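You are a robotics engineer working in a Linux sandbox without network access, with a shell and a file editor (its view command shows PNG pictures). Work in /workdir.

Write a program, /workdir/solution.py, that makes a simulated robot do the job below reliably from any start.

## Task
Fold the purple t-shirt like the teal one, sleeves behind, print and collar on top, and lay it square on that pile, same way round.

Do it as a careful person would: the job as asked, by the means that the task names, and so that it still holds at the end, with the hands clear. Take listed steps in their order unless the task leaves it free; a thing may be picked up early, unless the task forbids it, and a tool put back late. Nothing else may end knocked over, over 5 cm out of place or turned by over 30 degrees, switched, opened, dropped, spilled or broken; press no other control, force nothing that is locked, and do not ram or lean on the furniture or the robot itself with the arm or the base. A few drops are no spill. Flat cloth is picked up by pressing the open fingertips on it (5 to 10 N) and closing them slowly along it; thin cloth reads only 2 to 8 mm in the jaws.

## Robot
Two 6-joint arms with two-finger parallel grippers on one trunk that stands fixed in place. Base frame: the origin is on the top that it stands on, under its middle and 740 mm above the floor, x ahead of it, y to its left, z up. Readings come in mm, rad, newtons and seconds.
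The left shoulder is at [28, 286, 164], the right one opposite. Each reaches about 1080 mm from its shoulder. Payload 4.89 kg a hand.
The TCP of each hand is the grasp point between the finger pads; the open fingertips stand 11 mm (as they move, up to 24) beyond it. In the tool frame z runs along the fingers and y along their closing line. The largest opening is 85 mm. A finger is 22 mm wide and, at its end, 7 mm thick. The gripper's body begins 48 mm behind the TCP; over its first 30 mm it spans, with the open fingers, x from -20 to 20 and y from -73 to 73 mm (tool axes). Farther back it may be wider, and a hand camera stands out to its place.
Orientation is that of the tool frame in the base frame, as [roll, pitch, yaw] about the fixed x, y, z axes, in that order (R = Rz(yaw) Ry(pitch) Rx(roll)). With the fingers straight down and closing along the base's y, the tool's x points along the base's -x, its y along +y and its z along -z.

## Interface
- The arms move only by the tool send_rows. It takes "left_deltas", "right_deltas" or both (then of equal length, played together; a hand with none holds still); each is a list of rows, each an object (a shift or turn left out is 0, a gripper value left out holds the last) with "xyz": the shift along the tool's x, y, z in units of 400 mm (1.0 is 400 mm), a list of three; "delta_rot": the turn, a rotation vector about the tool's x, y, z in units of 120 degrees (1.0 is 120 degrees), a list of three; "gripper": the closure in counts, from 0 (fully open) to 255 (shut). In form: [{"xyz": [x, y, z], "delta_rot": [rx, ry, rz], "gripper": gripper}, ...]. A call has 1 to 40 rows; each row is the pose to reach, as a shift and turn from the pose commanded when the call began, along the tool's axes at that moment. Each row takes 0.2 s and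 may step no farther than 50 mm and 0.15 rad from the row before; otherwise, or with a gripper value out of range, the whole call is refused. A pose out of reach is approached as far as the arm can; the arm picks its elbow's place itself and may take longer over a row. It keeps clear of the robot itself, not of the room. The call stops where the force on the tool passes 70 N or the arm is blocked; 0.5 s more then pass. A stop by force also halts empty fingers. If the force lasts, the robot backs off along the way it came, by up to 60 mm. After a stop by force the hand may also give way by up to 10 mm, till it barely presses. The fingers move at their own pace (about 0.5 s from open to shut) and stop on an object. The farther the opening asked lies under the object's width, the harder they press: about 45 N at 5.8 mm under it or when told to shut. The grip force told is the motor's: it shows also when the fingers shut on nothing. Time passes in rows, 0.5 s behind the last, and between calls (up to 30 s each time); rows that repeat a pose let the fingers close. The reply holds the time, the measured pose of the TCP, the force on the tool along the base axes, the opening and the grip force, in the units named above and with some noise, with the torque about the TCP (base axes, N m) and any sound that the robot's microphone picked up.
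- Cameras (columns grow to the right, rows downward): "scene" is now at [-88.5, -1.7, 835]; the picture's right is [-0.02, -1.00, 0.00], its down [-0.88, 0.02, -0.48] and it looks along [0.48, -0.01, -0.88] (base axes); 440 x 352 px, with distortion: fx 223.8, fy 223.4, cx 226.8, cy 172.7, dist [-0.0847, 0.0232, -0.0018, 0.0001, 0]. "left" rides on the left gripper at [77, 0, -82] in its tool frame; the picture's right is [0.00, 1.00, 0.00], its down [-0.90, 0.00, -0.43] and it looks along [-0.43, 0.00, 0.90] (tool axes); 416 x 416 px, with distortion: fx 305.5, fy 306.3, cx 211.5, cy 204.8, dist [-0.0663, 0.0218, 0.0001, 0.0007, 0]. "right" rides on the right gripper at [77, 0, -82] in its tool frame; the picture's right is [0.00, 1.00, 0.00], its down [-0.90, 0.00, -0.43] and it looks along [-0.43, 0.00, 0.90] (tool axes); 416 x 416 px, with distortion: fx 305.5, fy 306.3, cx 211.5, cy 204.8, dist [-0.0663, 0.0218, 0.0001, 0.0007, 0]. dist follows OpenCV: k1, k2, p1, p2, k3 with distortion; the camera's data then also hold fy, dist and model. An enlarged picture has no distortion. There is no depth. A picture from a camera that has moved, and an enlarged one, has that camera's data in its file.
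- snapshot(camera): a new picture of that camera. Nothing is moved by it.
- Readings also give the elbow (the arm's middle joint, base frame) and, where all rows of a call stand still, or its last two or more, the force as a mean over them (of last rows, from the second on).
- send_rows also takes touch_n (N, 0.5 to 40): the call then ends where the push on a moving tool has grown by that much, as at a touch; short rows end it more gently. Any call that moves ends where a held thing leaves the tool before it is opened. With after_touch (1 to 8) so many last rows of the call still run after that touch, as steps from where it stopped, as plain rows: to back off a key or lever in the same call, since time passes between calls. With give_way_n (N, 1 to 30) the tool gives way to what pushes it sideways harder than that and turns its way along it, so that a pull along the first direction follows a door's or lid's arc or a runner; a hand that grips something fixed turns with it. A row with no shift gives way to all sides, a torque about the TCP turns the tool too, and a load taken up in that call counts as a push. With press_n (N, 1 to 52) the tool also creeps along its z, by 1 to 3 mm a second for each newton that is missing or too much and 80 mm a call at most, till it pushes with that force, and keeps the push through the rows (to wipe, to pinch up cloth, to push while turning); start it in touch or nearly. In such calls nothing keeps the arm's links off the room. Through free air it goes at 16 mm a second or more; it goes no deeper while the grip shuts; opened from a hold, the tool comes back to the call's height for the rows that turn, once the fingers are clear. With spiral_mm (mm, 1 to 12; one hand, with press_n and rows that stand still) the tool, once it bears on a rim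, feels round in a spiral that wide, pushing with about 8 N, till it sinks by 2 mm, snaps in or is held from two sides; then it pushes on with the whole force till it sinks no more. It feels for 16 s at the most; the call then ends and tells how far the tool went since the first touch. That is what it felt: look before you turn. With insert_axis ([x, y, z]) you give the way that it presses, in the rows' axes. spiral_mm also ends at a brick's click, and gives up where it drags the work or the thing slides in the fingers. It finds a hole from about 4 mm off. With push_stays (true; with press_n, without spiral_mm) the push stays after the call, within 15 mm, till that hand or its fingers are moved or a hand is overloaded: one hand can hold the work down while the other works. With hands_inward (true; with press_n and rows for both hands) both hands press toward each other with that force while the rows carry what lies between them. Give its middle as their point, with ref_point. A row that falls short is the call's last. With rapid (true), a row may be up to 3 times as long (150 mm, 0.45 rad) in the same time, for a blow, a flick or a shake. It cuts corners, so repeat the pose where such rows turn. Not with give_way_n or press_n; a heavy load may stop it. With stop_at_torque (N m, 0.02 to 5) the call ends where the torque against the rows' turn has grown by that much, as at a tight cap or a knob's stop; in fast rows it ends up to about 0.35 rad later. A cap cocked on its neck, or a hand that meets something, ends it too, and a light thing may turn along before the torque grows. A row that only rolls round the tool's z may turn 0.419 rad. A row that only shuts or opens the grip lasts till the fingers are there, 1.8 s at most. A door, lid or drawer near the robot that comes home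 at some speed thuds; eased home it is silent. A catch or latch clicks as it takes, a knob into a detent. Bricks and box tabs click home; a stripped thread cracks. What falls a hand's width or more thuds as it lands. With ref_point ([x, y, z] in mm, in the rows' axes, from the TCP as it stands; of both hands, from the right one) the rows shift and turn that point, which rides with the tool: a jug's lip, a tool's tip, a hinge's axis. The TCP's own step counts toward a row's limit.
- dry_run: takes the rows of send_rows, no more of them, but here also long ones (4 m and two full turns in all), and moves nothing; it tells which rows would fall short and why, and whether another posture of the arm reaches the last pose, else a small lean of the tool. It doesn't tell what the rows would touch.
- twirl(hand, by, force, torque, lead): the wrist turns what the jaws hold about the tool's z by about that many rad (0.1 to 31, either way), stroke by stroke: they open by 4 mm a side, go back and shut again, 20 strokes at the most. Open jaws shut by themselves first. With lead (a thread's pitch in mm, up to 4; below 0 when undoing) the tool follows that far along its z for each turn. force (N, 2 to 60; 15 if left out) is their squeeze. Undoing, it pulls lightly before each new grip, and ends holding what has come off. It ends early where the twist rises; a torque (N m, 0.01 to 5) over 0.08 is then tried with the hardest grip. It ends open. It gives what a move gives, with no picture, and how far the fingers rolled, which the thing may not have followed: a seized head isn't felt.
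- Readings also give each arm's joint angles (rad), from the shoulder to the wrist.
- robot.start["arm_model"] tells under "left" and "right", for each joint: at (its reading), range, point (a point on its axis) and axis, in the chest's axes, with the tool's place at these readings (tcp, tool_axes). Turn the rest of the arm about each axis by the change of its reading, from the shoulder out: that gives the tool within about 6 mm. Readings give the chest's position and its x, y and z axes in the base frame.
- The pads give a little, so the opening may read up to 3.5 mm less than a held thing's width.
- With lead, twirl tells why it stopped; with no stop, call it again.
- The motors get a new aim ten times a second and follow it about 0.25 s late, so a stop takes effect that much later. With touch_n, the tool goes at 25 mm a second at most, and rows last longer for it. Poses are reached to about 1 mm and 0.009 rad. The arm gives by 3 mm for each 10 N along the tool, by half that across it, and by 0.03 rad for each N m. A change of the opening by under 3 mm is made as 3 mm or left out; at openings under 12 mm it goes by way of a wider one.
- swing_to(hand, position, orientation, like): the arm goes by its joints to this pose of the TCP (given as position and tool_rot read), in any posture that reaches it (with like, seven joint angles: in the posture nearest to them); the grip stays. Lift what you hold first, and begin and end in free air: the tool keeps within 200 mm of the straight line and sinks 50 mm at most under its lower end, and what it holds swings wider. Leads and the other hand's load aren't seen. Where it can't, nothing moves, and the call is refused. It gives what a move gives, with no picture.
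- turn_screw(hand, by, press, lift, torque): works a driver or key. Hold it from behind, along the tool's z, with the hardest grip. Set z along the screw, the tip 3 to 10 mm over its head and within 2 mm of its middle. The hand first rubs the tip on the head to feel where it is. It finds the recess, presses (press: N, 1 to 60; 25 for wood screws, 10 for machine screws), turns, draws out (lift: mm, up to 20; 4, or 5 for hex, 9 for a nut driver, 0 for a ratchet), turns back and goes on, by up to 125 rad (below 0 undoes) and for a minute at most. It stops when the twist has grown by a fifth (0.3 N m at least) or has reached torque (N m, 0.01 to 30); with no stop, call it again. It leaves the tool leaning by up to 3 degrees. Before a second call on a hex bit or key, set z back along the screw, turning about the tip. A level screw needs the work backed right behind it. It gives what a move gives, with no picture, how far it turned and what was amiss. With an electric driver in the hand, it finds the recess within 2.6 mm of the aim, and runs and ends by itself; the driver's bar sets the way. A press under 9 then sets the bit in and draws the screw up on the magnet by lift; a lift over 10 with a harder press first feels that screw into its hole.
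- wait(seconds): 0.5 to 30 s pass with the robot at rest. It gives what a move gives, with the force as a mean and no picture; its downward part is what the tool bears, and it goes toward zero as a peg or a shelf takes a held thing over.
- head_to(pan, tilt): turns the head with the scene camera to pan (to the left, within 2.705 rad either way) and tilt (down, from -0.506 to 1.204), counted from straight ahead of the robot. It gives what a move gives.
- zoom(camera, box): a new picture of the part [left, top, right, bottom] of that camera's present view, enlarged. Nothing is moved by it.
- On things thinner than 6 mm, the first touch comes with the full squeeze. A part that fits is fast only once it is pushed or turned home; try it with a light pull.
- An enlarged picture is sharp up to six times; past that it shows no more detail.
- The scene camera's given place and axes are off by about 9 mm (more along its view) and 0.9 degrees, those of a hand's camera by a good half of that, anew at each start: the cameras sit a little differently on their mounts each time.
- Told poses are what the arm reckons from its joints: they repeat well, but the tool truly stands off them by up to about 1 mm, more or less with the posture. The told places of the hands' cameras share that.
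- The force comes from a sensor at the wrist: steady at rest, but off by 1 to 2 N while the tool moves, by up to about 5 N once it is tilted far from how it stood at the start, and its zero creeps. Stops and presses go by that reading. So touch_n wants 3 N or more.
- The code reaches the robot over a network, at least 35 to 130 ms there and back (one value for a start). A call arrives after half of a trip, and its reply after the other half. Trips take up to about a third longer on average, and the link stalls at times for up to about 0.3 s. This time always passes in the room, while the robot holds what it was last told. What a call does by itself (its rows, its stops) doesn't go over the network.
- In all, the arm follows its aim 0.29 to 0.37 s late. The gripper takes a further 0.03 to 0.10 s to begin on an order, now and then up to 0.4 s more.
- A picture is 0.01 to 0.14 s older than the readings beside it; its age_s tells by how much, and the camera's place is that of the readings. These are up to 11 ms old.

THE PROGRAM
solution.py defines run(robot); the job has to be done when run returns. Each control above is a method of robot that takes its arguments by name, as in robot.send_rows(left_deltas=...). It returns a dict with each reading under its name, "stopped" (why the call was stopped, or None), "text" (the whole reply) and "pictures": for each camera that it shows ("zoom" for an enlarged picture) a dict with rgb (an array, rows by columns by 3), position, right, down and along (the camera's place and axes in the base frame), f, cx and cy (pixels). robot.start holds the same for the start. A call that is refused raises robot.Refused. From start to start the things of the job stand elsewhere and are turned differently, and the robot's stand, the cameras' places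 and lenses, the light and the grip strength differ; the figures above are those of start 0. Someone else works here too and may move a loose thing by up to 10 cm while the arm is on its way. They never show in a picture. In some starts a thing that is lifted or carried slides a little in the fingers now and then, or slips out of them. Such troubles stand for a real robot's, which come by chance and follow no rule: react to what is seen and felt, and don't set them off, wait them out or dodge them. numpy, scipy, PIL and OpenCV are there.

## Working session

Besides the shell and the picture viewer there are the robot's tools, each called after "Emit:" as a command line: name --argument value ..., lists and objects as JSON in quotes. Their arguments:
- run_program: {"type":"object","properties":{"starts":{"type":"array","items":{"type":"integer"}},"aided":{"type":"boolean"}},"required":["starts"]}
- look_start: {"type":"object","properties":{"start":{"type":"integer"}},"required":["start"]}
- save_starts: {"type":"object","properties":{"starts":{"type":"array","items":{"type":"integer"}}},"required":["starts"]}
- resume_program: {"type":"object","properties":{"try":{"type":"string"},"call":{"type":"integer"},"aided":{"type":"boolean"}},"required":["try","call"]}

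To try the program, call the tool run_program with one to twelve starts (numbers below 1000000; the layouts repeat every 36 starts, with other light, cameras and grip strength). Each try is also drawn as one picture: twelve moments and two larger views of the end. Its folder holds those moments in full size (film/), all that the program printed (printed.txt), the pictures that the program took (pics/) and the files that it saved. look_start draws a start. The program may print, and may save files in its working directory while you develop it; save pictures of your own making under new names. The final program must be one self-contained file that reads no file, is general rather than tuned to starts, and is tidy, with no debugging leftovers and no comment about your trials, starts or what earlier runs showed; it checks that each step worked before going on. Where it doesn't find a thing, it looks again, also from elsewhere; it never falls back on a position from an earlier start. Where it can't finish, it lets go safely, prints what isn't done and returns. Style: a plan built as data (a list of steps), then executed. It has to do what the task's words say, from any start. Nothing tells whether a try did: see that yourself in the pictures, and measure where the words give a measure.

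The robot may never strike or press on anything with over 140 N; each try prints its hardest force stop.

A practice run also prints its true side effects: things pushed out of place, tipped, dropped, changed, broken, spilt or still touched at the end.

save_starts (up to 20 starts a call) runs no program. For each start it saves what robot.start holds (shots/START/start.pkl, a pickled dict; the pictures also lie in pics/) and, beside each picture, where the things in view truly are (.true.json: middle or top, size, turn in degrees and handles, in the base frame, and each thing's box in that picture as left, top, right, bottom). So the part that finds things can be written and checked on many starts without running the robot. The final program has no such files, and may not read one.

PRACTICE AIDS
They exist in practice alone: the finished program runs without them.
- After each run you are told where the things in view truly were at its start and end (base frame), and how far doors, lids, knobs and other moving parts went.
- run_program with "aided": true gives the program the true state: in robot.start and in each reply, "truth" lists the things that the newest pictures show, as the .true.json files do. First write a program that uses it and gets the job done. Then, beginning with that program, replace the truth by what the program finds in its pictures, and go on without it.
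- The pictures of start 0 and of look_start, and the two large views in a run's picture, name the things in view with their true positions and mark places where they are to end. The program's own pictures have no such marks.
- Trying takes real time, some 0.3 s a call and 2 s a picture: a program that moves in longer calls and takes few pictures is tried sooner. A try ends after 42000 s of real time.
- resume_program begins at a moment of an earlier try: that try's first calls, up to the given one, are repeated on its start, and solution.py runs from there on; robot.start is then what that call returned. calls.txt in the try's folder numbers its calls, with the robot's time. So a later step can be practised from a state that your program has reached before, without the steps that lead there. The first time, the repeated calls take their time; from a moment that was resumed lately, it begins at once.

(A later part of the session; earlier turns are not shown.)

```bash
cd /workdir; cat src/p/0_base.py src/p/1_find.py
```

```text
"""Fold the purple t-shirt like the teal one and lay it on that pile.

The shirt is spread in the air by its two sleeves, laid out, turned onto its face by the hem,
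folded (both sides, then the hem) and turned over onto the pile. Lengths are in mm and angles
in rad, in the base frame.
"""
import itertools
from collections import namedtuple
from contextlib import suppress

import cv2
import numpy as np
from scipy import ndimage
from scipy.optimize import least_squares
from scipy.spatial.transform import Rotation

HANDS = ("left", "right")
SIDE = {"left": 1, "right": -1}
OTHER = {"left": "right", "right": "left"}
UP = np.array([0.0, 0.0, 1.0])
QUARTER = np.pi / 2

# The robot.
ARM_BASE = {hand: np.array([60.0, 420.0 * SIDE[hand], 0.0]) for hand in HANDS}
POST_RADIUS = 55        # the camera post stands at the origin
NEAREST = 80.0          # the least x at which the hands work in front of it
SHOULDER_HEIGHT = 164
UPPER_ARM = 425
FOREARM = 392
WRIST_ASIDE = 134       # from the arm's plane to the wrist
WRIST_LINK = 100        # from the forearm's end to the wrist, in that plane
WRIST_BACK = 242        # from the TCP back to the wrist
WRIST_ROOM = 240        # the arm cannot bring its wrist nearer to its base than this
ELBOW_ROOM = 545        # an elbow stays within this y, for there may be a wall beside the table
FINGERTIPS = 24         # beyond the TCP
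HAND_CAMERA = (77, 0, -82)
FULL_OPENING = 85
HEAD_TILT = 0.97

# The garments.
BODY_WIDTH = 312
BODY_LENGTH = 436
CUFF_TO_HEM = 335       # along the body
PACKET_WIDTH = 188      # the folded shirt
PACKET_LENGTH = 230
CLOTH_TOP = 5           # height of a shirt lying flat
PILE_WIDTH = 178        # as the scene camera sees its top
PILE_LENGTH = 219
PILE_TOP = 42


class Trouble(Exception):
    """A step did not work."""


class OutOfReach(Trouble):
    """The arms cannot do it that way; nothing was moved."""


# ---------------------------------------------------------------- geometry

def vec(x, y, z=0.0):
    return np.array([x, y, z], float)


def at(point, z):
    """The point, moved to height z."""
    return vec(point[0], point[1], z)


def toward(angle):
    return vec(np.cos(angle), np.sin(angle))


def bearing(vector):
    return float(np.arctan2(vector[1], vector[0]))


def length(vector):
    return float(np.linalg.norm(vector))


def unit(vector):
    return vector / length(vector)


def wrap(angle):
    return (angle + np.pi) % (2 * np.pi) - np.pi


def aim(heading, dip=QUARTER):
    """The tool pointing along heading and dip below level, its camera on the underside.

    The fingers close level and across the heading; a dip of a quarter turn is straight down.
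    """
    fingers_down = Rotation.from_matrix(np.diag([-1.0, 1.0, -1.0]))
    return Rotation.from_euler("yz", [dip - QUARTER, heading]) * fingers_down


def wrist_offset(hand, position, rotation):
    """From the arm's base to its wrist, seen from above."""
    return at(position - WRIST_BACK * rotation.apply(UP) - ARM_BASE[hand], 0)


def arm_way(hand, position, rotation):
    """The level way along the upright plane that the arm bends in."""
    offset = wrist_offset(hand, position, rotation)
    return toward(bearing(offset) + SIDE[hand] * np.arcsin(min(WRIST_ASIDE / length(offset), 1)))


def wrist_roll(hand, position, rotation):
    """The angle of the arm's last joint, which cannot pass half a turn."""
    link = np.cross(rotation.apply(UP), np.cross(UP, arm_way(hand, position, rotation)))
    return bearing(-rotation.inv().apply(link))


def elbow(hand, position, rotation):
    """Where the elbow stands, seen from above."""
    fingers, offset = rotation.apply(UP), wrist_offset(hand, position, rotation)
    ahead = arm_way(hand, position, rotation)
    pitch = np.arctan2(fingers @ ahead, -fingers[2])
    out = offset @ ahead - WRIST_LINK * np.cos(pitch)
    up = position[2] - WRIST_BACK * fingers[2] - WRIST_LINK * np.sin(pitch) - SHOULDER_HEIGHT
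    reach = np.hypot(out, up)
    bend = np.arccos(np.clip((UPPER_ARM ** 2 + reach ** 2 - FOREARM ** 2) / (2 * UPPER_ARM * reach), -1, 1))
    return ARM_BASE[hand] + UPPER_ARM * np.cos(np.arctan2(up, out) + bend) * ahead


def leaned(hand, position, rotation):
    """The rotation, leaned as far as the wrist and the elbow need."""
    for _ in range(60):
        way = wrist_offset(hand, position, rotation)
        if length(way) >= WRIST_ROOM:
            if abs(elbow(hand, position, rotation)[1]) <= ELBOW_ROOM:
                break
            way = unit(way) + vec(1.5, 0)
        rotation = Rotation.from_rotvec(0.015 * unit(np.cross(UP, way))) * rotation
    return rotation


class Frame:
    """Axes on the table: u runs across the shirt (to its left), v along it."""

    def __init__(self, origin, angle):
        self.origin, self.angle = at(origin, 0), angle
        self.v, self.u = toward(angle), toward(angle + QUARTER)

    def point(self, u, v, z=0.0):
        return self.origin + u * self.u + v * self.v + z * UP

    def local(self, points):
        """The u and the v of the points."""
        offset = np.asarray(points) - self.origin
        return offset @ self.u, offset @ self.v


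# ---------------------------------------------------------------- pictures

class View:
    """A picture with its camera, the mount's error (a turn and a shift) taken out."""

    def __init__(self, picture, error=np.zeros(6)):
        self.picture = picture
        self.origin = np.array(picture["position"]) + error[3:]
        axes = [picture["right"], picture["down"], picture["along"]]
        self.axes = Rotation.from_rotvec(error[:3]).apply(axes)

    def pixel(self, points):
        local = (np.asarray(points) - self.origin) @ self.axes.T
        flat = local[..., :2] / np.maximum(local[..., 2:], 1)
        picture = self.picture
        if "dist" in picture:
            r2 = np.minimum((flat ** 2).sum(-1, keepdims=True), 2)
            flat = flat * (1 + picture["dist"][0] * r2 + picture["dist"][1] * r2 ** 2)
        focal = picture["f"], picture.get("fy", picture["f"])
        return flat * focal + (picture["cx"], picture["cy"])

    def scale(self, point):
        """Pixels to the millimetre at that point."""
        return self.picture["f"] / ((point - self.origin) @ self.axes[2])

    def sample(self, image, points):
        """The image's values where a grid of points appears in it; zero outside."""
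        pixels = self.pixel(points).astype(np.float32)
        return cv2.remap(image.astype(np.float32), pixels[..., 0], pixels[..., 1], cv2.INTER_LINEAR)

    def tints(self):
        """Red and blue against green, which shadows hardly change, and the brightness (logs)."""
        logs = np.log(cv2.GaussianBlur(self.picture["rgb"].astype(np.float32), (0, 0), 0.8) + 6)
        return logs[..., 0] - logs[..., 1], logs[..., 2] - logs[..., 1], logs[..., 1]

    def colour(self, name):
        """Where the picture shows this colour. Wood, floor and greys have no magenta in them."""
        red, blue, _ = self.tints()
        magenta = 1.15 * red + blue
        if name == "purple":
            return (magenta > 0.3) & (blue > -0.06)
        if name == "teal":
            return (magenta < -0.29) & (blue > -0.16)
        return (magenta < -0.16) & (blue < -0.33)


def largest(mask):
    """The mask's largest piece, with its holes filled."""
    labels, count = ndimage.label(mask)
    if count == 0:
        return mask
    return ndimage.binary_fill_holes(labels == 1 + np.argmax(np.bincount(labels.ravel())[1:]))


def disc(radius):
    size = 2 * int(round(radius)) + 1
    return cv2.getStructuringElement(cv2.MORPH_ELLIPSE, (size, size))


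def morph(mask, operation, radius):
    return cv2.morphologyEx(mask.astype(np.uint8), operation, disc(radius)) > 0


def box_corners(low, high):
    return np.array([vec(x, y, z) for x in (low[0], high[0]) for y in (low[1], high[1])
                     for z in (low[2], high[2])])


def find_fingertips(picture, position, rotation):
    """The pixel at which the TCP of a shut gripper really appears, and how well it matched."""
    view = View(picture)
    red, blue, _ = view.tints()

    def outline(*parts):
        mask = np.zeros(red.shape, np.uint8)
        for low, high in parts:
            corners = view.pixel(position + rotation.apply(box_corners(low, high)))
            cv2.fillConvexPoly(mask, cv2.convexHull(corners.round().astype(np.int32)), 1)
        return mask > 0

    body = outline(((-6, -10, -70), (6, 10, -45)))
    grey = np.hypot(red - np.median(red[body]), blue - np.median(blue[body])) < 0.14
    fingers = outline(((-11, -7, -14), (11, 7, 24)), ((-11, -13, -30), (11, 13, 6)))
    around = outline(((-17, -21, -4), (17, 21, 34))) & ~fingers
    weights = fingers / fingers.sum() - around / around.sum()
    rows, columns = ndimage.find_objects((fingers | around).astype(int))[0]
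    scores = cv2.matchTemplate(grey.astype(np.float32), weights[rows, columns].astype(np.float32),
                               cv2.TM_CCORR)
    _, match, _, corner = cv2.minMaxLoc(scores)
    return view.pixel(position) + corner - (columns.start, rows.start), match


def mount_error(sightings):
    """The scene camera's error, from (picture, point, pixel) sightings of known points."""
    spread = np.array([0.012] * 3 + [7.0] * 3)

    def misfit(scaled):
        misses = [(View(picture, scaled * spread).pixel(point) - pixel) * 600 / picture["f"]
                  for picture, point, pixel in sightings]
        return np.concatenate(misses + [scaled])

    return least_squares(misfit, np.zeros(6), loss="soft_l1", f_scale=2).x * spread


# ---------------------------------------------------------------- things on the table

Pile = namedtuple("Pile", "frame width length")  # the frame's v points to the collar


def grid(xs, ys, z=0.0):
    return np.stack(np.broadcast_arrays(xs[:, None], ys[None, :], float(z)), -1)


class Outline:
    """The largest piece of a level plane that a mask in a picture covers."""

    CELL = 1.5
    GRID = grid(np.arange(-150, 780, CELL), np.arange(-560, 620, CELL))

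    def __init__(self, view, mask, height, name):
        self.view, self.height = view, height
        self.mask = largest(morph(self.lift(mask), cv2.MORPH_OPEN, 1))
        self.cells = self.GRID[self.mask]
        self.area = len(self.cells) * self.CELL ** 2
        if self.area < 8000:
            raise Trouble(f"the {name} is not in sight")
        rims, _ = cv2.findContours(self.mask.astype(np.uint8), cv2.RETR_EXTERNAL, cv2.CHAIN_APPROX_NONE)
        rim = max(rims, key=len)[:, 0]
        self.rim = self.GRID[rim[:, 1], rim[:, 0]]
        self.middle = self.cells.mean(0)

    def lift(self, image):
        """A mask of the picture, carried over to the plane."""
        return self.view.sample(image, self.GRID + self.height * UP) > 0.5

    def covers(self, points):
        index = ((np.asarray(points) - self.GRID[0, 0]) / self.CELL).round().astype(int)
        rows, columns = self.mask.shape
        return self.mask[index[..., 0].clip(0, rows - 1), index[..., 1].clip(0, columns - 1)]

    def box(self, angle):
        """The tightest box around it, as (frame, width, length), with v within 45 degrees of angle."""
        (x, y), _, turn = cv2.minAreaRect(self.rim[:, :2].astype(np.float32))
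        frame = Frame(vec(x, y), angle + wrap(4 * (np.radians(turn) - angle)) / 4)
        u, v = frame.local(self.rim)
        return frame, np.ptp(u), np.ptp(v)


def pale_mask(view, place):
    """Pale patches amid the purple shirt, which is at about that place."""
    scale = view.scale(place)
    cloth = largest(morph(view.colour("purple"), cv2.MORPH_OPEN, 1)) & view.colour("purple")
    red, _, brightness = view.tints()
    weight = cv2.GaussianBlur(cloth.astype(np.float32), (0, 0), 15 * scale)
    around = cv2.GaussianBlur(cloth * brightness, (0, 0), 15 * scale) / np.maximum(weight, 1e-3)
    return morph(cloth, cv2.MORPH_CLOSE, 20 * scale) & ~cloth & (brightness > around + 0.5) & (red < 0.3)


def print_mask(view, place):
    """The print on the purple shirt: the largest cluster of pale patches."""
    pale, scale = pale_mask(view, place), view.scale(place)
    design = pale & largest(morph(pale, cv2.MORPH_DILATE, 5 * scale))
    return design & (design.sum() > 250 * scale ** 2)


def shows_print(outline):
    inside = outline.lift(pale_mask(outline.view, outline.middle)) & morph(outline.mask, cv2.MORPH_ERODE, 8)
    return inside.sum() * outline.CELL ** 2 > 600


def find_table_edge(view):
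    """The x of the table's far edge: the sharpest change of colour that runs right across."""
    xs = np.arange(250.0, 760.0, 2.0)
    points = grid(xs, np.arange(-280.0, 281.0, 4.0))
    clothes = view.colour("purple") | view.colour("teal") | view.colour("yellow")
    hidden = morph(view.sample(clothes, points) > 0.5, cv2.MORPH_DILATE, 6)
    colours = np.stack([view.sample(tint, points) for tint in view.tints()], -1) * (4, 4, 1)
    change = ndimage.gaussian_filter(colours, (2, 2, 0), order=(1, 0, 0)) * ~hidden[..., None]
    strength = np.linalg.norm(np.median(change, axis=1), axis=1)
    if strength.max() < 0.012:
        raise Trouble("the table's far edge is not in sight")
    return xs[strength.argmax()]


def find_pile(view):
    """The teal shirt. The yellow bud of its print points to the collar."""
    teal = Outline(view, view.colour("teal"), PILE_TOP - 8, "teal shirt")
    design = morph(teal.mask, cv2.MORPH_ERODE, 10) & ~teal.lift(view.colour("teal"))
    if design.sum() < 300:
        raise Trouble("the teal shirt's print is not in sight")
    points = teal.GRID[design]
    blue = view.sample(view.tints()[1], teal.GRID + teal.height * UP)[design]
    bud = points[blue <= np.percentile(blue, 5)]
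    return Pile(*teal.box(bearing(np.median(bud, axis=0) - points.mean(0))))


Corner = namedtuple("Corner", "point edge inward score")


def find_corners(outline):
    """The outline's square corners, the cleanest first. Cuffs and hems have such corners.

    Each comes with the way along its straighter edge and the way from that edge into the cloth.
    """
    rim = outline.rim[::2]
    fits = []
    for index, point in enumerate(rim):
        around = np.roll(rim, -index, axis=0) - point
        sides = []
        for side in (around, np.roll(around[::-1], 1, axis=0)):
            far = np.linalg.norm(side, axis=1)
            near, whole = side[:np.argmax(far > 22) + 1], side[:np.argmax(far > 60) + 1]
            sides.append((unit(near[-1]), unit(whole[-1]), np.abs(np.cross(near, unit(near[-1]))[:, 2]).max(),
                          np.abs(np.cross(whole, unit(whole[-1]))[:, 2]).max()))
        long, short = sorted(sides, key=lambda side: side[3])
        angle = np.arccos(np.clip(long[0] @ short[0], -1, 1))
        if angle < 2.3 and outline.covers(point + 8 * unit(long[0] + short[0])):
            inward = np.cross(UP, long[1])
            fits.append(Corner(point, long[1], inward * np.sign(inward @ short[0]),
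                               long[3] + short[2] + 8 * abs(angle - QUARTER)))
    corners = []
    for fit in sorted(fits, key=lambda corner: corner.score):
        if all(length(fit.point - corner.point) > 35 for corner in corners):
            corners.append(fit)
    return corners


def rank_corners(sightings):
    """The first sighting's corners, the cleanest in all sightings first. A raised one shifts between them."""
    ranked = []
    for corner in sightings[0]:
        same = [other for corners in sightings for other in corners if length(other.point - corner.point) < 17]
        score = sum(min(other.score - 14, 0) for other in same)
        ranked.append(min(same, key=lambda other: other.score)._replace(point=corner.point, score=score))
    return sorted(ranked, key=lambda corner: corner.score)
```

```bash
cd /workdir; cat src/p/2_shape.py src/p/3_rig.py src/p/4_moves.py
```

```text
Body = namedtuple("Body", "frame corners edges")


def rim_span(outline, frame, stations):
    """The lowest and highest u of the outline at each of these v."""
    u, v = frame.local(outline.rim)
    near = np.abs(v - np.asarray(stations)[:, None]) < 4
    if not near.any(axis=1).all():
        raise Trouble("the shirt does not lie spread out")
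    return np.where(near, u, np.inf).min(axis=1), np.where(near, u, -np.inf).max(axis=1)


def hem_corners(outline, angle):
    """A frame from the middle of the outline's rear end, and that end's corners at +u and at -u."""
    frame = Frame(outline.middle, angle)
    for _ in range(2):
        u, v = frame.local(outline.rim)
        corners = {side: outline.rim[np.argmax(side * u - 1.5 * v)] for side in (1, -1)}
        if length(corners[1] - corners[-1]) < PACKET_WIDTH / 2:
            raise Trouble("the shirt has no straight end")
        frame = Frame((corners[1] + corners[-1]) / 2, bearing(corners[1] - corners[-1]) - QUARTER)
    return frame, corners


def find_hem(outline, angle):
    """As hem_corners, for an end that is as long and as straight as the hem."""
    frame, corners = hem_corners(outline, angle)
    across = Frame(frame.origin, frame.angle - QUARTER)
    bulge, _ = rim_span(outline, across, np.arange(-120.0, 121.0, 20.0))
    if abs(length(corners[1] - corners[-1]) - BODY_WIDTH + 10) > 36 or np.abs(bulge).max() > 28:
        raise Trouble("the hem does not lie flat")
    return frame, corners


def find_body(outline, angle, reach, folded=()):
    """The lower body of a shirt that runs roughly along angle from its hem, for at least reach.

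    The frame starts at the hem, on the middle line. The sides in folded are folded in.
    """
    frame, corners = hem_corners(outline, angle)
    stations = np.arange(40.0, reach, 10.0)
    edges = dict(zip((-1, 1), rim_span(outline, frame, stations)))
    middles = np.mean([edges[side] - side * (PACKET_WIDTH if side in folded else BODY_WIDTH) / 2
                       for side in edges], axis=0)
    slope, offset = np.polyfit(stations, middles, 1)
    frame = Frame(frame.point(offset, 0), frame.angle + np.arctan(slope))
    return Body(frame, corners, dict(zip((-1, 1), rim_span(outline, frame, stations))))


def find_cuff(outline, frame, side, table_edge):
    """The u and v of a place on the table just inside the cuff on that side, however the sleeve lies."""
    u, v = frame.local(outline.cells)
    on_table = outline.cells[:, 0] < table_edge
    out = np.where((v > 225) & (v < 390) & on_table, side * u, 0)
    sleeve = out > max(BODY_WIDTH / 2 + 4, out.max() - 45)
    if sleeve.sum() < 60:
        raise Trouble("a sleeve is hidden under the shirt")
    middle = min(v[sleeve].mean() - 5, v[sleeve].max() - 14)
    return side * (out[np.abs(v - middle) < 8].max() - 12), middle


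def find_packet(outline, angle):
    """A frame along the packet's middle line from its folded end, and the slope of that end in it."""
    frame = Frame(outline.middle, angle)
    u, v = frame.local(outline.rim)
    fold = (np.abs(u) < 65) & (v < 0)
    if fold.sum() < 20:
        raise Trouble("the shirt has no folded end")
    slope, offset = np.polyfit(u[fold], v[fold], 1)
    end = Frame(frame.point(0, offset), angle - np.arctan(slope))
    stations = np.arange(25.0, 180.0, 10.0)
    slope, offset = np.polyfit(stations, np.mean(rim_span(outline, end, stations), axis=0), 1)
    return Frame(end.point(offset, 0), end.angle + np.arctan(slope)), slope


# ---------------------------------------------------------------- the hanging shirt

Sight = namedtuple("Sight", "origin lowest print_area print_height")
PLAIN_PRINT = 700  # square millimetres of print that show where it faces the camera


def sight_hanging(view, centre, half_width, half_height):
    """The cloth's lowest corner and its print, as seen on an upright plane through centre."""
    across = unit(np.cross(UP, centre - view.origin))
    plane = (centre + np.arange(-half_height, half_height, 1.5)[:, None, None] * UP
             + np.arange(-half_width, half_width, 1.5)[None, :, None] * across)
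    cloth = largest(morph(view.sample(view.colour("purple"), plane) > 0.5, cv2.MORPH_OPEN, 2))
    if not cloth.any():
        raise Trouble("the hanging shirt is not in sight")
    points = plane[cloth]
    corner = points[(np.linalg.norm(points - points[0], axis=1) < 45) & (points[:, 2] < points[0, 2] + 25)]
    design = plane[view.sample(print_mask(view, centre), plane) > 0.5]
    return Sight(view.origin, at(corner.mean(0), points[0, 2]), len(design) * 1.5 ** 2,
                 design[:, 2].mean() if len(design) else np.nan)


def triangulate(sights):
    """Where the lines of sight to the lowest corner meet."""
    rays = [unit(sight.lowest - sight.origin) for sight in sights]
    across = [np.eye(3) - np.outer(ray, ray) for ray in rays]
    across = [matrix + 0.004 * np.eye(3) for matrix in across]
    return np.linalg.solve(sum(across), sum(matrix @ sight.lowest for matrix, sight in zip(across, sights)))

# ---------------------------------------------------------------- the robot

PARKED = {hand: (vec(560, 170 * SIDE[hand], 380), aim(-1.0 * SIDE[hand])) for hand in HANDS}
ASIDE = {hand: (vec(480, 495 * SIDE[hand], 300), aim(0)) for hand in HANDS}
HANDS_APART = 84
ROW_TURN = 0.145
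EMPTY = 0.8  # the jaws read less than this with no cloth in them


class Rig:
    """Moves the hands through waypoints, each a dict of hand: (position, rotation or None)."""

    def __init__(self, robot):
        self.robot, self.reply = robot, robot.start
        self.pose = {hand: self.measured(hand) for hand in HANDS}
        self.wish = {hand: self.pose[hand][1] for hand in HANDS}
        self.holding = set()
        self.parking = dict(PARKED)
        self.head = None
        self.error = np.zeros(6)

    def measured(self, hand):
        return (np.array(self.reply[hand + "_position"], float),
                Rotation.from_euler("xyz", self.reply[hand + "_tool_rot"]))

    def position(self, hand):
        return self.pose[hand][0]

    def width(self, hand):
        return self.reply[hand + "_width"]

    def rows(self, waypoints, step, apart=HANDS_APART):
        """The waypoints cut into rows, and the rotations last asked for."""
        hands = [hand for hand in HANDS if any(hand in waypoint for waypoint in waypoints)]
        rows, wish = [{hand: self.pose[hand] for hand in hands}], dict(self.wish)
        for waypoint in waypoints:
            start, goal = rows[-1], dict(rows[-1])
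            for hand, (position, rotation) in waypoint.items():
                wish[hand] = wish[hand] if rotation is None else rotation
                goal[hand] = position, leaned(hand, position, wish[hand])
            count = 1
            while True:
                part = [start] + [{hand: between(hand, start[hand], goal[hand], (k + 1) / count)
                                   for hand in hands} for k in range(count)]
                excess = max(max(length(b[hand][0] - a[hand][0]) / step,
                                 (a[hand][1].inv() * b[hand][1]).magnitude() / ROW_TURN)
                             for a, b in zip(part, part[1:]) for hand in hands)
                if excess <= 1:
                    break
                if count > 200:
                    raise OutOfReach("the way leads over an arm's base")
                count = max(count + 1, int(count * excess))
            rows += part[1:]
        gaps = [hand_gap({**self.pose, **row}) for row in rows]
        if min(gaps) < min(apart, gaps[0] - 5):
            raise OutOfReach("the hands would meet")
        return rows[1:], wish

    def deltas(self, rows, openings=()):
        """The rows as the robot takes them; openings are for the first rows, None for no change."""
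        calls = {}
        for hand in rows[0]:
            position, rotation = self.pose[hand]
            deltas = [{"xyz": (rotation.inv().apply(row[hand][0] - position) / 400).tolist(),
                       "delta_rot": ((rotation.inv() * row[hand][1]).as_rotvec() / np.radians(120)).tolist()}
                      for row in rows]
            for delta, opening in zip(deltas, openings):
                if opening is not None:
                    delta["gripper"] = int(round(255 * (1 - opening / FULL_OPENING)))
            calls[hand + "_deltas"] = deltas
        return calls

    def send(self, rows, openings=(), must_arrive=True, **options):
        """Plays the rows and checks that the hands still hold what they held, and arrived."""
        for first in range(0, len(rows), 40):
            part = rows[first:first + 40]
            self.reply = self.robot.send_rows(**self.deltas(part, openings[first:]), **options)
            misses = []
            for hand, (position, rotation) in part[-1].items():
                reached = self.measured(hand)
                misses.append(length(reached[0] - position))
                turned = (reached[1].inv() * rotation).magnitude() > 0.03
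                lost = options or self.reply["stopped"] or misses[-1] > 3 or turned
                self.pose[hand] = reached if lost else (position, rotation)
            slipped = {hand for hand in self.holding if self.width(hand) < EMPTY}
            self.holding -= slipped
            if slipped:
                raise Trouble(f"the cloth slipped out of the {' and the '.join(slipped)} hand")
            if must_arrive and (self.reply["stopped"] or max(misses) > 12):
                raise Trouble(f"a move fell short ({self.reply['stopped'] or 'out of reach'})")

    def move(self, *waypoints, step=48, opening=None, rest=0):
        rows, wish = self.rows(waypoints, step)
        try:
            self.send(rows + rows[-1:] * rest, [opening])
        except Trouble:
            wish = {hand: self.pose[hand][1] for hand in HANDS}
            raise
        finally:
            self.wish = wish

    def touch_down(self, waypoint):
        """Lowers the hands to the waypoint, or gently onto what they meet."""
        rows, self.wish = self.rows([waypoint], step=20)
        self.send(rows, must_arrive=False, touch_n=8)
        if any(self.position(hand)[2] > position[2] + 28 for hand, (position, _) in waypoint.items()):
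            raise Trouble("something is in the fingers' way")

    def hindrances(self, *waypoints):
        """The hands that could not follow the waypoints, or "both" if they would be in each other's way."""
        try:
            rows, _ = self.rows(waypoints, step=48, apart=HANDS_APART + 6)
        except OutOfReach:
            return {"both"}
        calls = -(-len(rows) // 40)
        for k in range(calls):
            lines = self.robot.dry_run(**self.deltas(rows[k::calls]))["text"].splitlines()
            found = {"both" if "other arm" in line else line.split()[0] for line in lines if "short" in line}
            if found:
                return found
        return set()

    def shut(self, hands, openings, **options):
        """Shuts the fingers by way of these openings and checks that there is cloth in them."""
        self.send([{hand: self.pose[hand] for hand in hands}] * len(openings), openings, False, **options)
        self.holding |= {hand for hand in hands if self.width(hand) >= EMPTY}
        if not self.holding.issuperset(hands):
            raise Trouble("the fingers shut on nothing")

    def pinch(self, hands, opening):
        """Picks up flat cloth: presses the open fingertips on it and closes them slowly."""
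        self.shut(hands, [None, None] + list(np.linspace(opening, 0, 5)[1:]), press_n=7)

    def release(self, shifts, opening):
        """Opens the fingers, shifts each hand off the cloth and lifts it clear."""
        self.holding -= set(shifts)
        rows, _ = self.rows([{hand: (self.position(hand) + share * shift + rise * UP, None)
                              for hand, shift in shifts.items()}
                             for share, rise in ((0, 0), (1, 0), (1, 70))], step=45, apart=0)
        self.send(rows, [opening], must_arrive=False)

    def park(self):
        """Takes both hands out of the scene camera's view of the table, one by one if need be."""
        for hands in (HANDS, HANDS[:1], HANDS[1:], HANDS[:1]):
            away = {hand: self.position(hand) for hand in hands
                    if length(self.position(hand) - self.parking[hand][0]) > 10}
            if away:
                with suppress(Trouble):
                    self.move({hand: (at(place, max(place[2], 160)), None) for hand, place in away.items()},
                              {hand: self.parking[hand] for hand in away})

    def zoom(self, points):
        """An enlarged picture of the scene camera that shows these points."""
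        pixels = View(self.head).pixel(points)
        size = self.head["rgb"].shape[1::-1]
        box = np.concatenate([np.clip(pixels.min(0), 0, size), np.clip(pixels.max(0) + 1, 0, size)])
        return self.robot.zoom(camera="scene", box=[int(side) for side in box])["pictures"]["zoom"]

    def look(self, low, high):
        """The scene camera's view of the box between these corners."""
        return View(self.zoom(box_corners(low, high)), self.error)

    def hand_view(self, hand):
        return View(self.robot.snapshot(camera=hand)["pictures"][hand])


def hand_gap(poses):
    """How near the two hands' axes come, from the fingertips to the wrists."""
    left, right = (poses[hand][0] + np.linspace(FINGERTIPS, -WRIST_BACK, 8)[:, None] * poses[hand][1].apply(UP)
                   for hand in HANDS)
    return np.linalg.norm(left[:, None] - right, axis=-1).min()


def between(hand, start, goal, share):
    """The pose that lies this share of the way from start to goal, the way round that the wrist can turn."""
    position = start[0] + share * (goal[0] - start[0])
    turn = (start[1].inv() * goal[1]).as_rotvec()
    roll = wrist_roll(hand, *goal) - wrist_roll(hand, *start)
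    if abs(turn[2] + roll) > np.pi and length(turn) > 0.1:
        turn -= 2 * np.pi * unit(turn)
    return position, leaned(hand, position, start[1] * Rotation.from_rotvec(share * turn))


# ---------------------------------------------------------------- ways of handling cloth

LEVEL = Rotation.identity()
Way = namedtuple("Way", "cost hand style rotation wrists")  # for one hand to pinch and follow a route


def tipped(way, tilt, turn=0.0):
    """A turn about the vertical, then a tilt that puts the wrist ahead of the fingers along way."""
    return Rotation.from_rotvec(tilt * unit(np.cross(UP, way))) * Rotation.from_euler("z", turn)


def tool_poses(hand, track, rotation):
    """The TCP's poses for a track: two above the pinch, those along the track, and two clear of its end."""
    start, (end, last) = track[0][0], track[-1]
    off = end + 55 * at(last.apply(UP), 0) + 14 * UP
    poses = []
    for place, change in [(start + 90 * UP, LEVEL), (start + 42 * UP, LEVEL), *track,
                          (off, last), (off + 70 * UP, last)]:
        wish = change * rotation
        fingers = leaned(hand, place - FINGERTIPS * wish.apply(UP), wish).apply(UP)
        poses.append((place - FINGERTIPS * fingers + 11 * length(fingers[:2]) * UP, wish))
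    return poses


def strain(hand, places, fingers):
    """For fingertips at these places, pointing along fingers: where the wrist has to be, how far the hand
    has to lean for that, and how near it comes to its own shoulder."""
    wrists = places - (FINGERTIPS + WRIST_BACK) * fingers
    x, y, _ = (wrists - ARM_BASE[hand]).T
    room = np.hypot(x, y)
    cramped = np.maximum(WRIST_ROOM - room, 0)
    wrists[:, :2] += np.column_stack([x, y]) * (cramped / room)[:, None]
    angles = np.arctan2(y, x) - SIDE[hand] * np.arccos(WRIST_ASIDE / (room + cramped))
    shoulders = ARM_BASE[hand][:2] + WRIST_ASIDE * np.column_stack([np.cos(angles), np.sin(angles)])
    gaps = [np.linalg.norm((places - back * fingers)[:, :2] - shoulders, axis=1) for back in (0, 80)]
    return wrists, cramped / WRIST_BACK / np.abs(fingers[:, 2]), np.min(gaps)


def find_ways(hand, route, styles, closing, stiffness):
    """The least awkward ways for a hand to do its part, its fingers closing along closing."""
    ways = []
    for style, heading in itertools.product(styles, (closing + QUARTER, closing - QUARTER)):
        places, changes = zip(*route(hand, style))
        places, changes = np.array(places), Rotation.concatenate(changes)
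        outward = toward(heading) @ unit(at(places[0] - ARM_BASE[hand], 0))
        for slant in (0, 0.13, -0.13, 0.26, -0.26, 0.39, -0.39, 0.52, -0.52):
            rotation = aim(heading, QUARTER + slant)
            wrists, leans, gap = strain(hand, places, changes.apply(rotation.apply(UP)))
            if leans[0] < 0.08 and leans.max() < 0.9 and gap > 66:
                cost = styles[style] + 4 * abs(slant) - 0.8 * outward + 20 * leans[0]
                cost += stiffness * (leans.max() + max(100 - gap, 0) / 150)
                ways.append(Way(cost, hand, style, rotation, wrists))
    return sorted(ways, key=lambda way: way.cost)[:160]


class Hold:
    """Cloth in the fingers, on its way along a route."""

    def __init__(self, rig, route, ways):
        self.rig, self.route, self.ways = rig, route, ways
        self.hands = [way.hand for way in ways]
        self.passed = 3

    def waypoints(self):
        tracks = [tool_poses(way.hand, self.route(way.hand, way.style), way.rotation) for way in self.ways]
        return [dict(zip(self.hands, poses)) for poses in zip(*tracks)]

    def advance(self, count=None, **options):
        """Goes on by so many places of the route, or to its end."""
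        waypoints = self.waypoints()[self.passed:-2][:count]
        self.passed += len(waypoints)
        self.rig.move(*waypoints, **options)

    def slip_off(self, opening):
        """Opens a little and draws the fingers off, so that the cloth's edge falls flat."""
        end, off = self.waypoints()[-3:-1]
        self.rig.release({hand: off[hand][0] - end[hand][0] for hand in self.hands}, opening)


def pick_up(rig, route, styles, closing, opening, hands=HANDS, stiffness=0):
    """Pinches the cloth in the least awkward way in which the hands can follow the route.

    route(hand, style) gives a track: the places of the fingertips from the pinch on, each with the
    hand's turn since the pinch. Each hand takes one of the styles, {style: cost}. The stiffer the
    cloth, the more it costs if a hand has to lean on the way.
    """
    choices = itertools.product(*(find_ways(hand, route, styles, closing, stiffness) for hand in hands))
    hopeless, trials = set(), 0
    for ways in sorted(choices, key=lambda ways: sum(way.cost for way in ways)):
        if trials > 250 or not hopeless.isdisjoint(map(id, ways)):
            continue
        if len(ways) > 1 and np.linalg.norm(ways[0].wrists - ways[1].wrists, axis=1).min() < HANDS_APART + 7:
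            continue
        hold = Hold(rig, route, ways)
        waypoints = hold.waypoints()
        hindrances = rig.hindrances(*waypoints)
        if not hindrances:
            rig.move(*waypoints[:2], opening=opening)
            rig.touch_down(waypoints[2])
            rig.pinch(hands, opening)
            return hold
        hopeless |= {id(way) for way in ways if way.hand in hindrances}
        trials += 1
    raise OutOfReach("the hands cannot get at the cloth")


def fold_track(start, end, tilt):
    """Carries the cloth over in an arc that is a little flatter than it would allow."""
    return [(start + (end - start) * (1 - np.cos(np.pi * share)) / 2
             + 0.35 * np.sin(np.pi * share) * length(end - start) * UP, tipped(end - start, tilt * share))
            for share in np.linspace(0, 1, 9)]


def trailing_curve(hanging, drag):
    """(distance still to go, height) for laying down hanging cloth so that it trails.

    Along a parabola the cloth settles with no slack; the drag on top of that pulls it smooth.
    """
    return [(hanging * share ** 2 + drag * share, hanging * share)
            for share in (1.06, 0.98, 0.88, 0.75, 0.6, 0.45, 0.3, 0.15, 0)]


def off_pile(pile, points):
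    """How far the points lie outside the pile, seen from above."""
    u, v = pile.frame.local(points)
    u, v = np.abs(u) - pile.width / 2, np.abs(v) - pile.length / 2
    return np.hypot(np.maximum(u, 0), np.maximum(v, 0)) + np.minimum(np.maximum(u, v), 0)


def choose_site(edge, pile):
    """Where the shirt can lie flat, face down: a frame from the middle of its hem to its collar.

    On a shallow table the collar end hangs over the far edge.
    """
    half = [(0, 0), (75, 0), (152, 0), (152, 70), (152, 140), (152, 210), (152, 270), (190, 240),
            (215, 280), (232, 305), (190, 365), (132, 395), (52, 430)]
    shape = np.array(half + [(-u, v) for u, v in half[1:]] + [(0, 100), (0, 200), (0, 300)], float)
    cuffs = np.abs(shape[:, 0]) == 215
    natural = 0.0 if pile.frame.v[0] < 0 else np.pi
    origins = grid(np.arange(NEAREST, edge - 50, 8), np.arange(-240.0, 241, 8)).reshape(-1, 1, 3)
    best = None
    for angle in natural + np.radians(np.arange(-24, 25, 4)):
        points = origins + shape[:, :1] * toward(angle + QUARTER) + shape[:, 1:] * toward(angle)
        crowding = [(points[..., 0] - edge + 15, 1), (points[:, cuffs, 0] - edge + 50, 15),
                    (55 - off_pile(pile, points), 3), (15 - off_pile(pile, points), 10),
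                    (np.abs(points[..., 1]) - 400, 2), (NEAREST - 45 - points[..., 0], 10),
                    (POST_RADIUS + 45 - np.linalg.norm(points, axis=-1), 30)]
        crowding += [(215 - np.linalg.norm(points - base, axis=-1), 10) for base in ARM_BASE.values()]
        cost = sum(weight * np.maximum(depth, 0).sum(1) for depth, weight in crowding)
        cost += 200 * abs(angle - natural) + 0.1 * np.linalg.norm(points.mean(1) - vec(390, 0), axis=-1)
        if best is None or cost.min() < best[0]:
            best = cost.min(), Frame(origins[cost.argmin(), 0], angle)
    return best[1]
```

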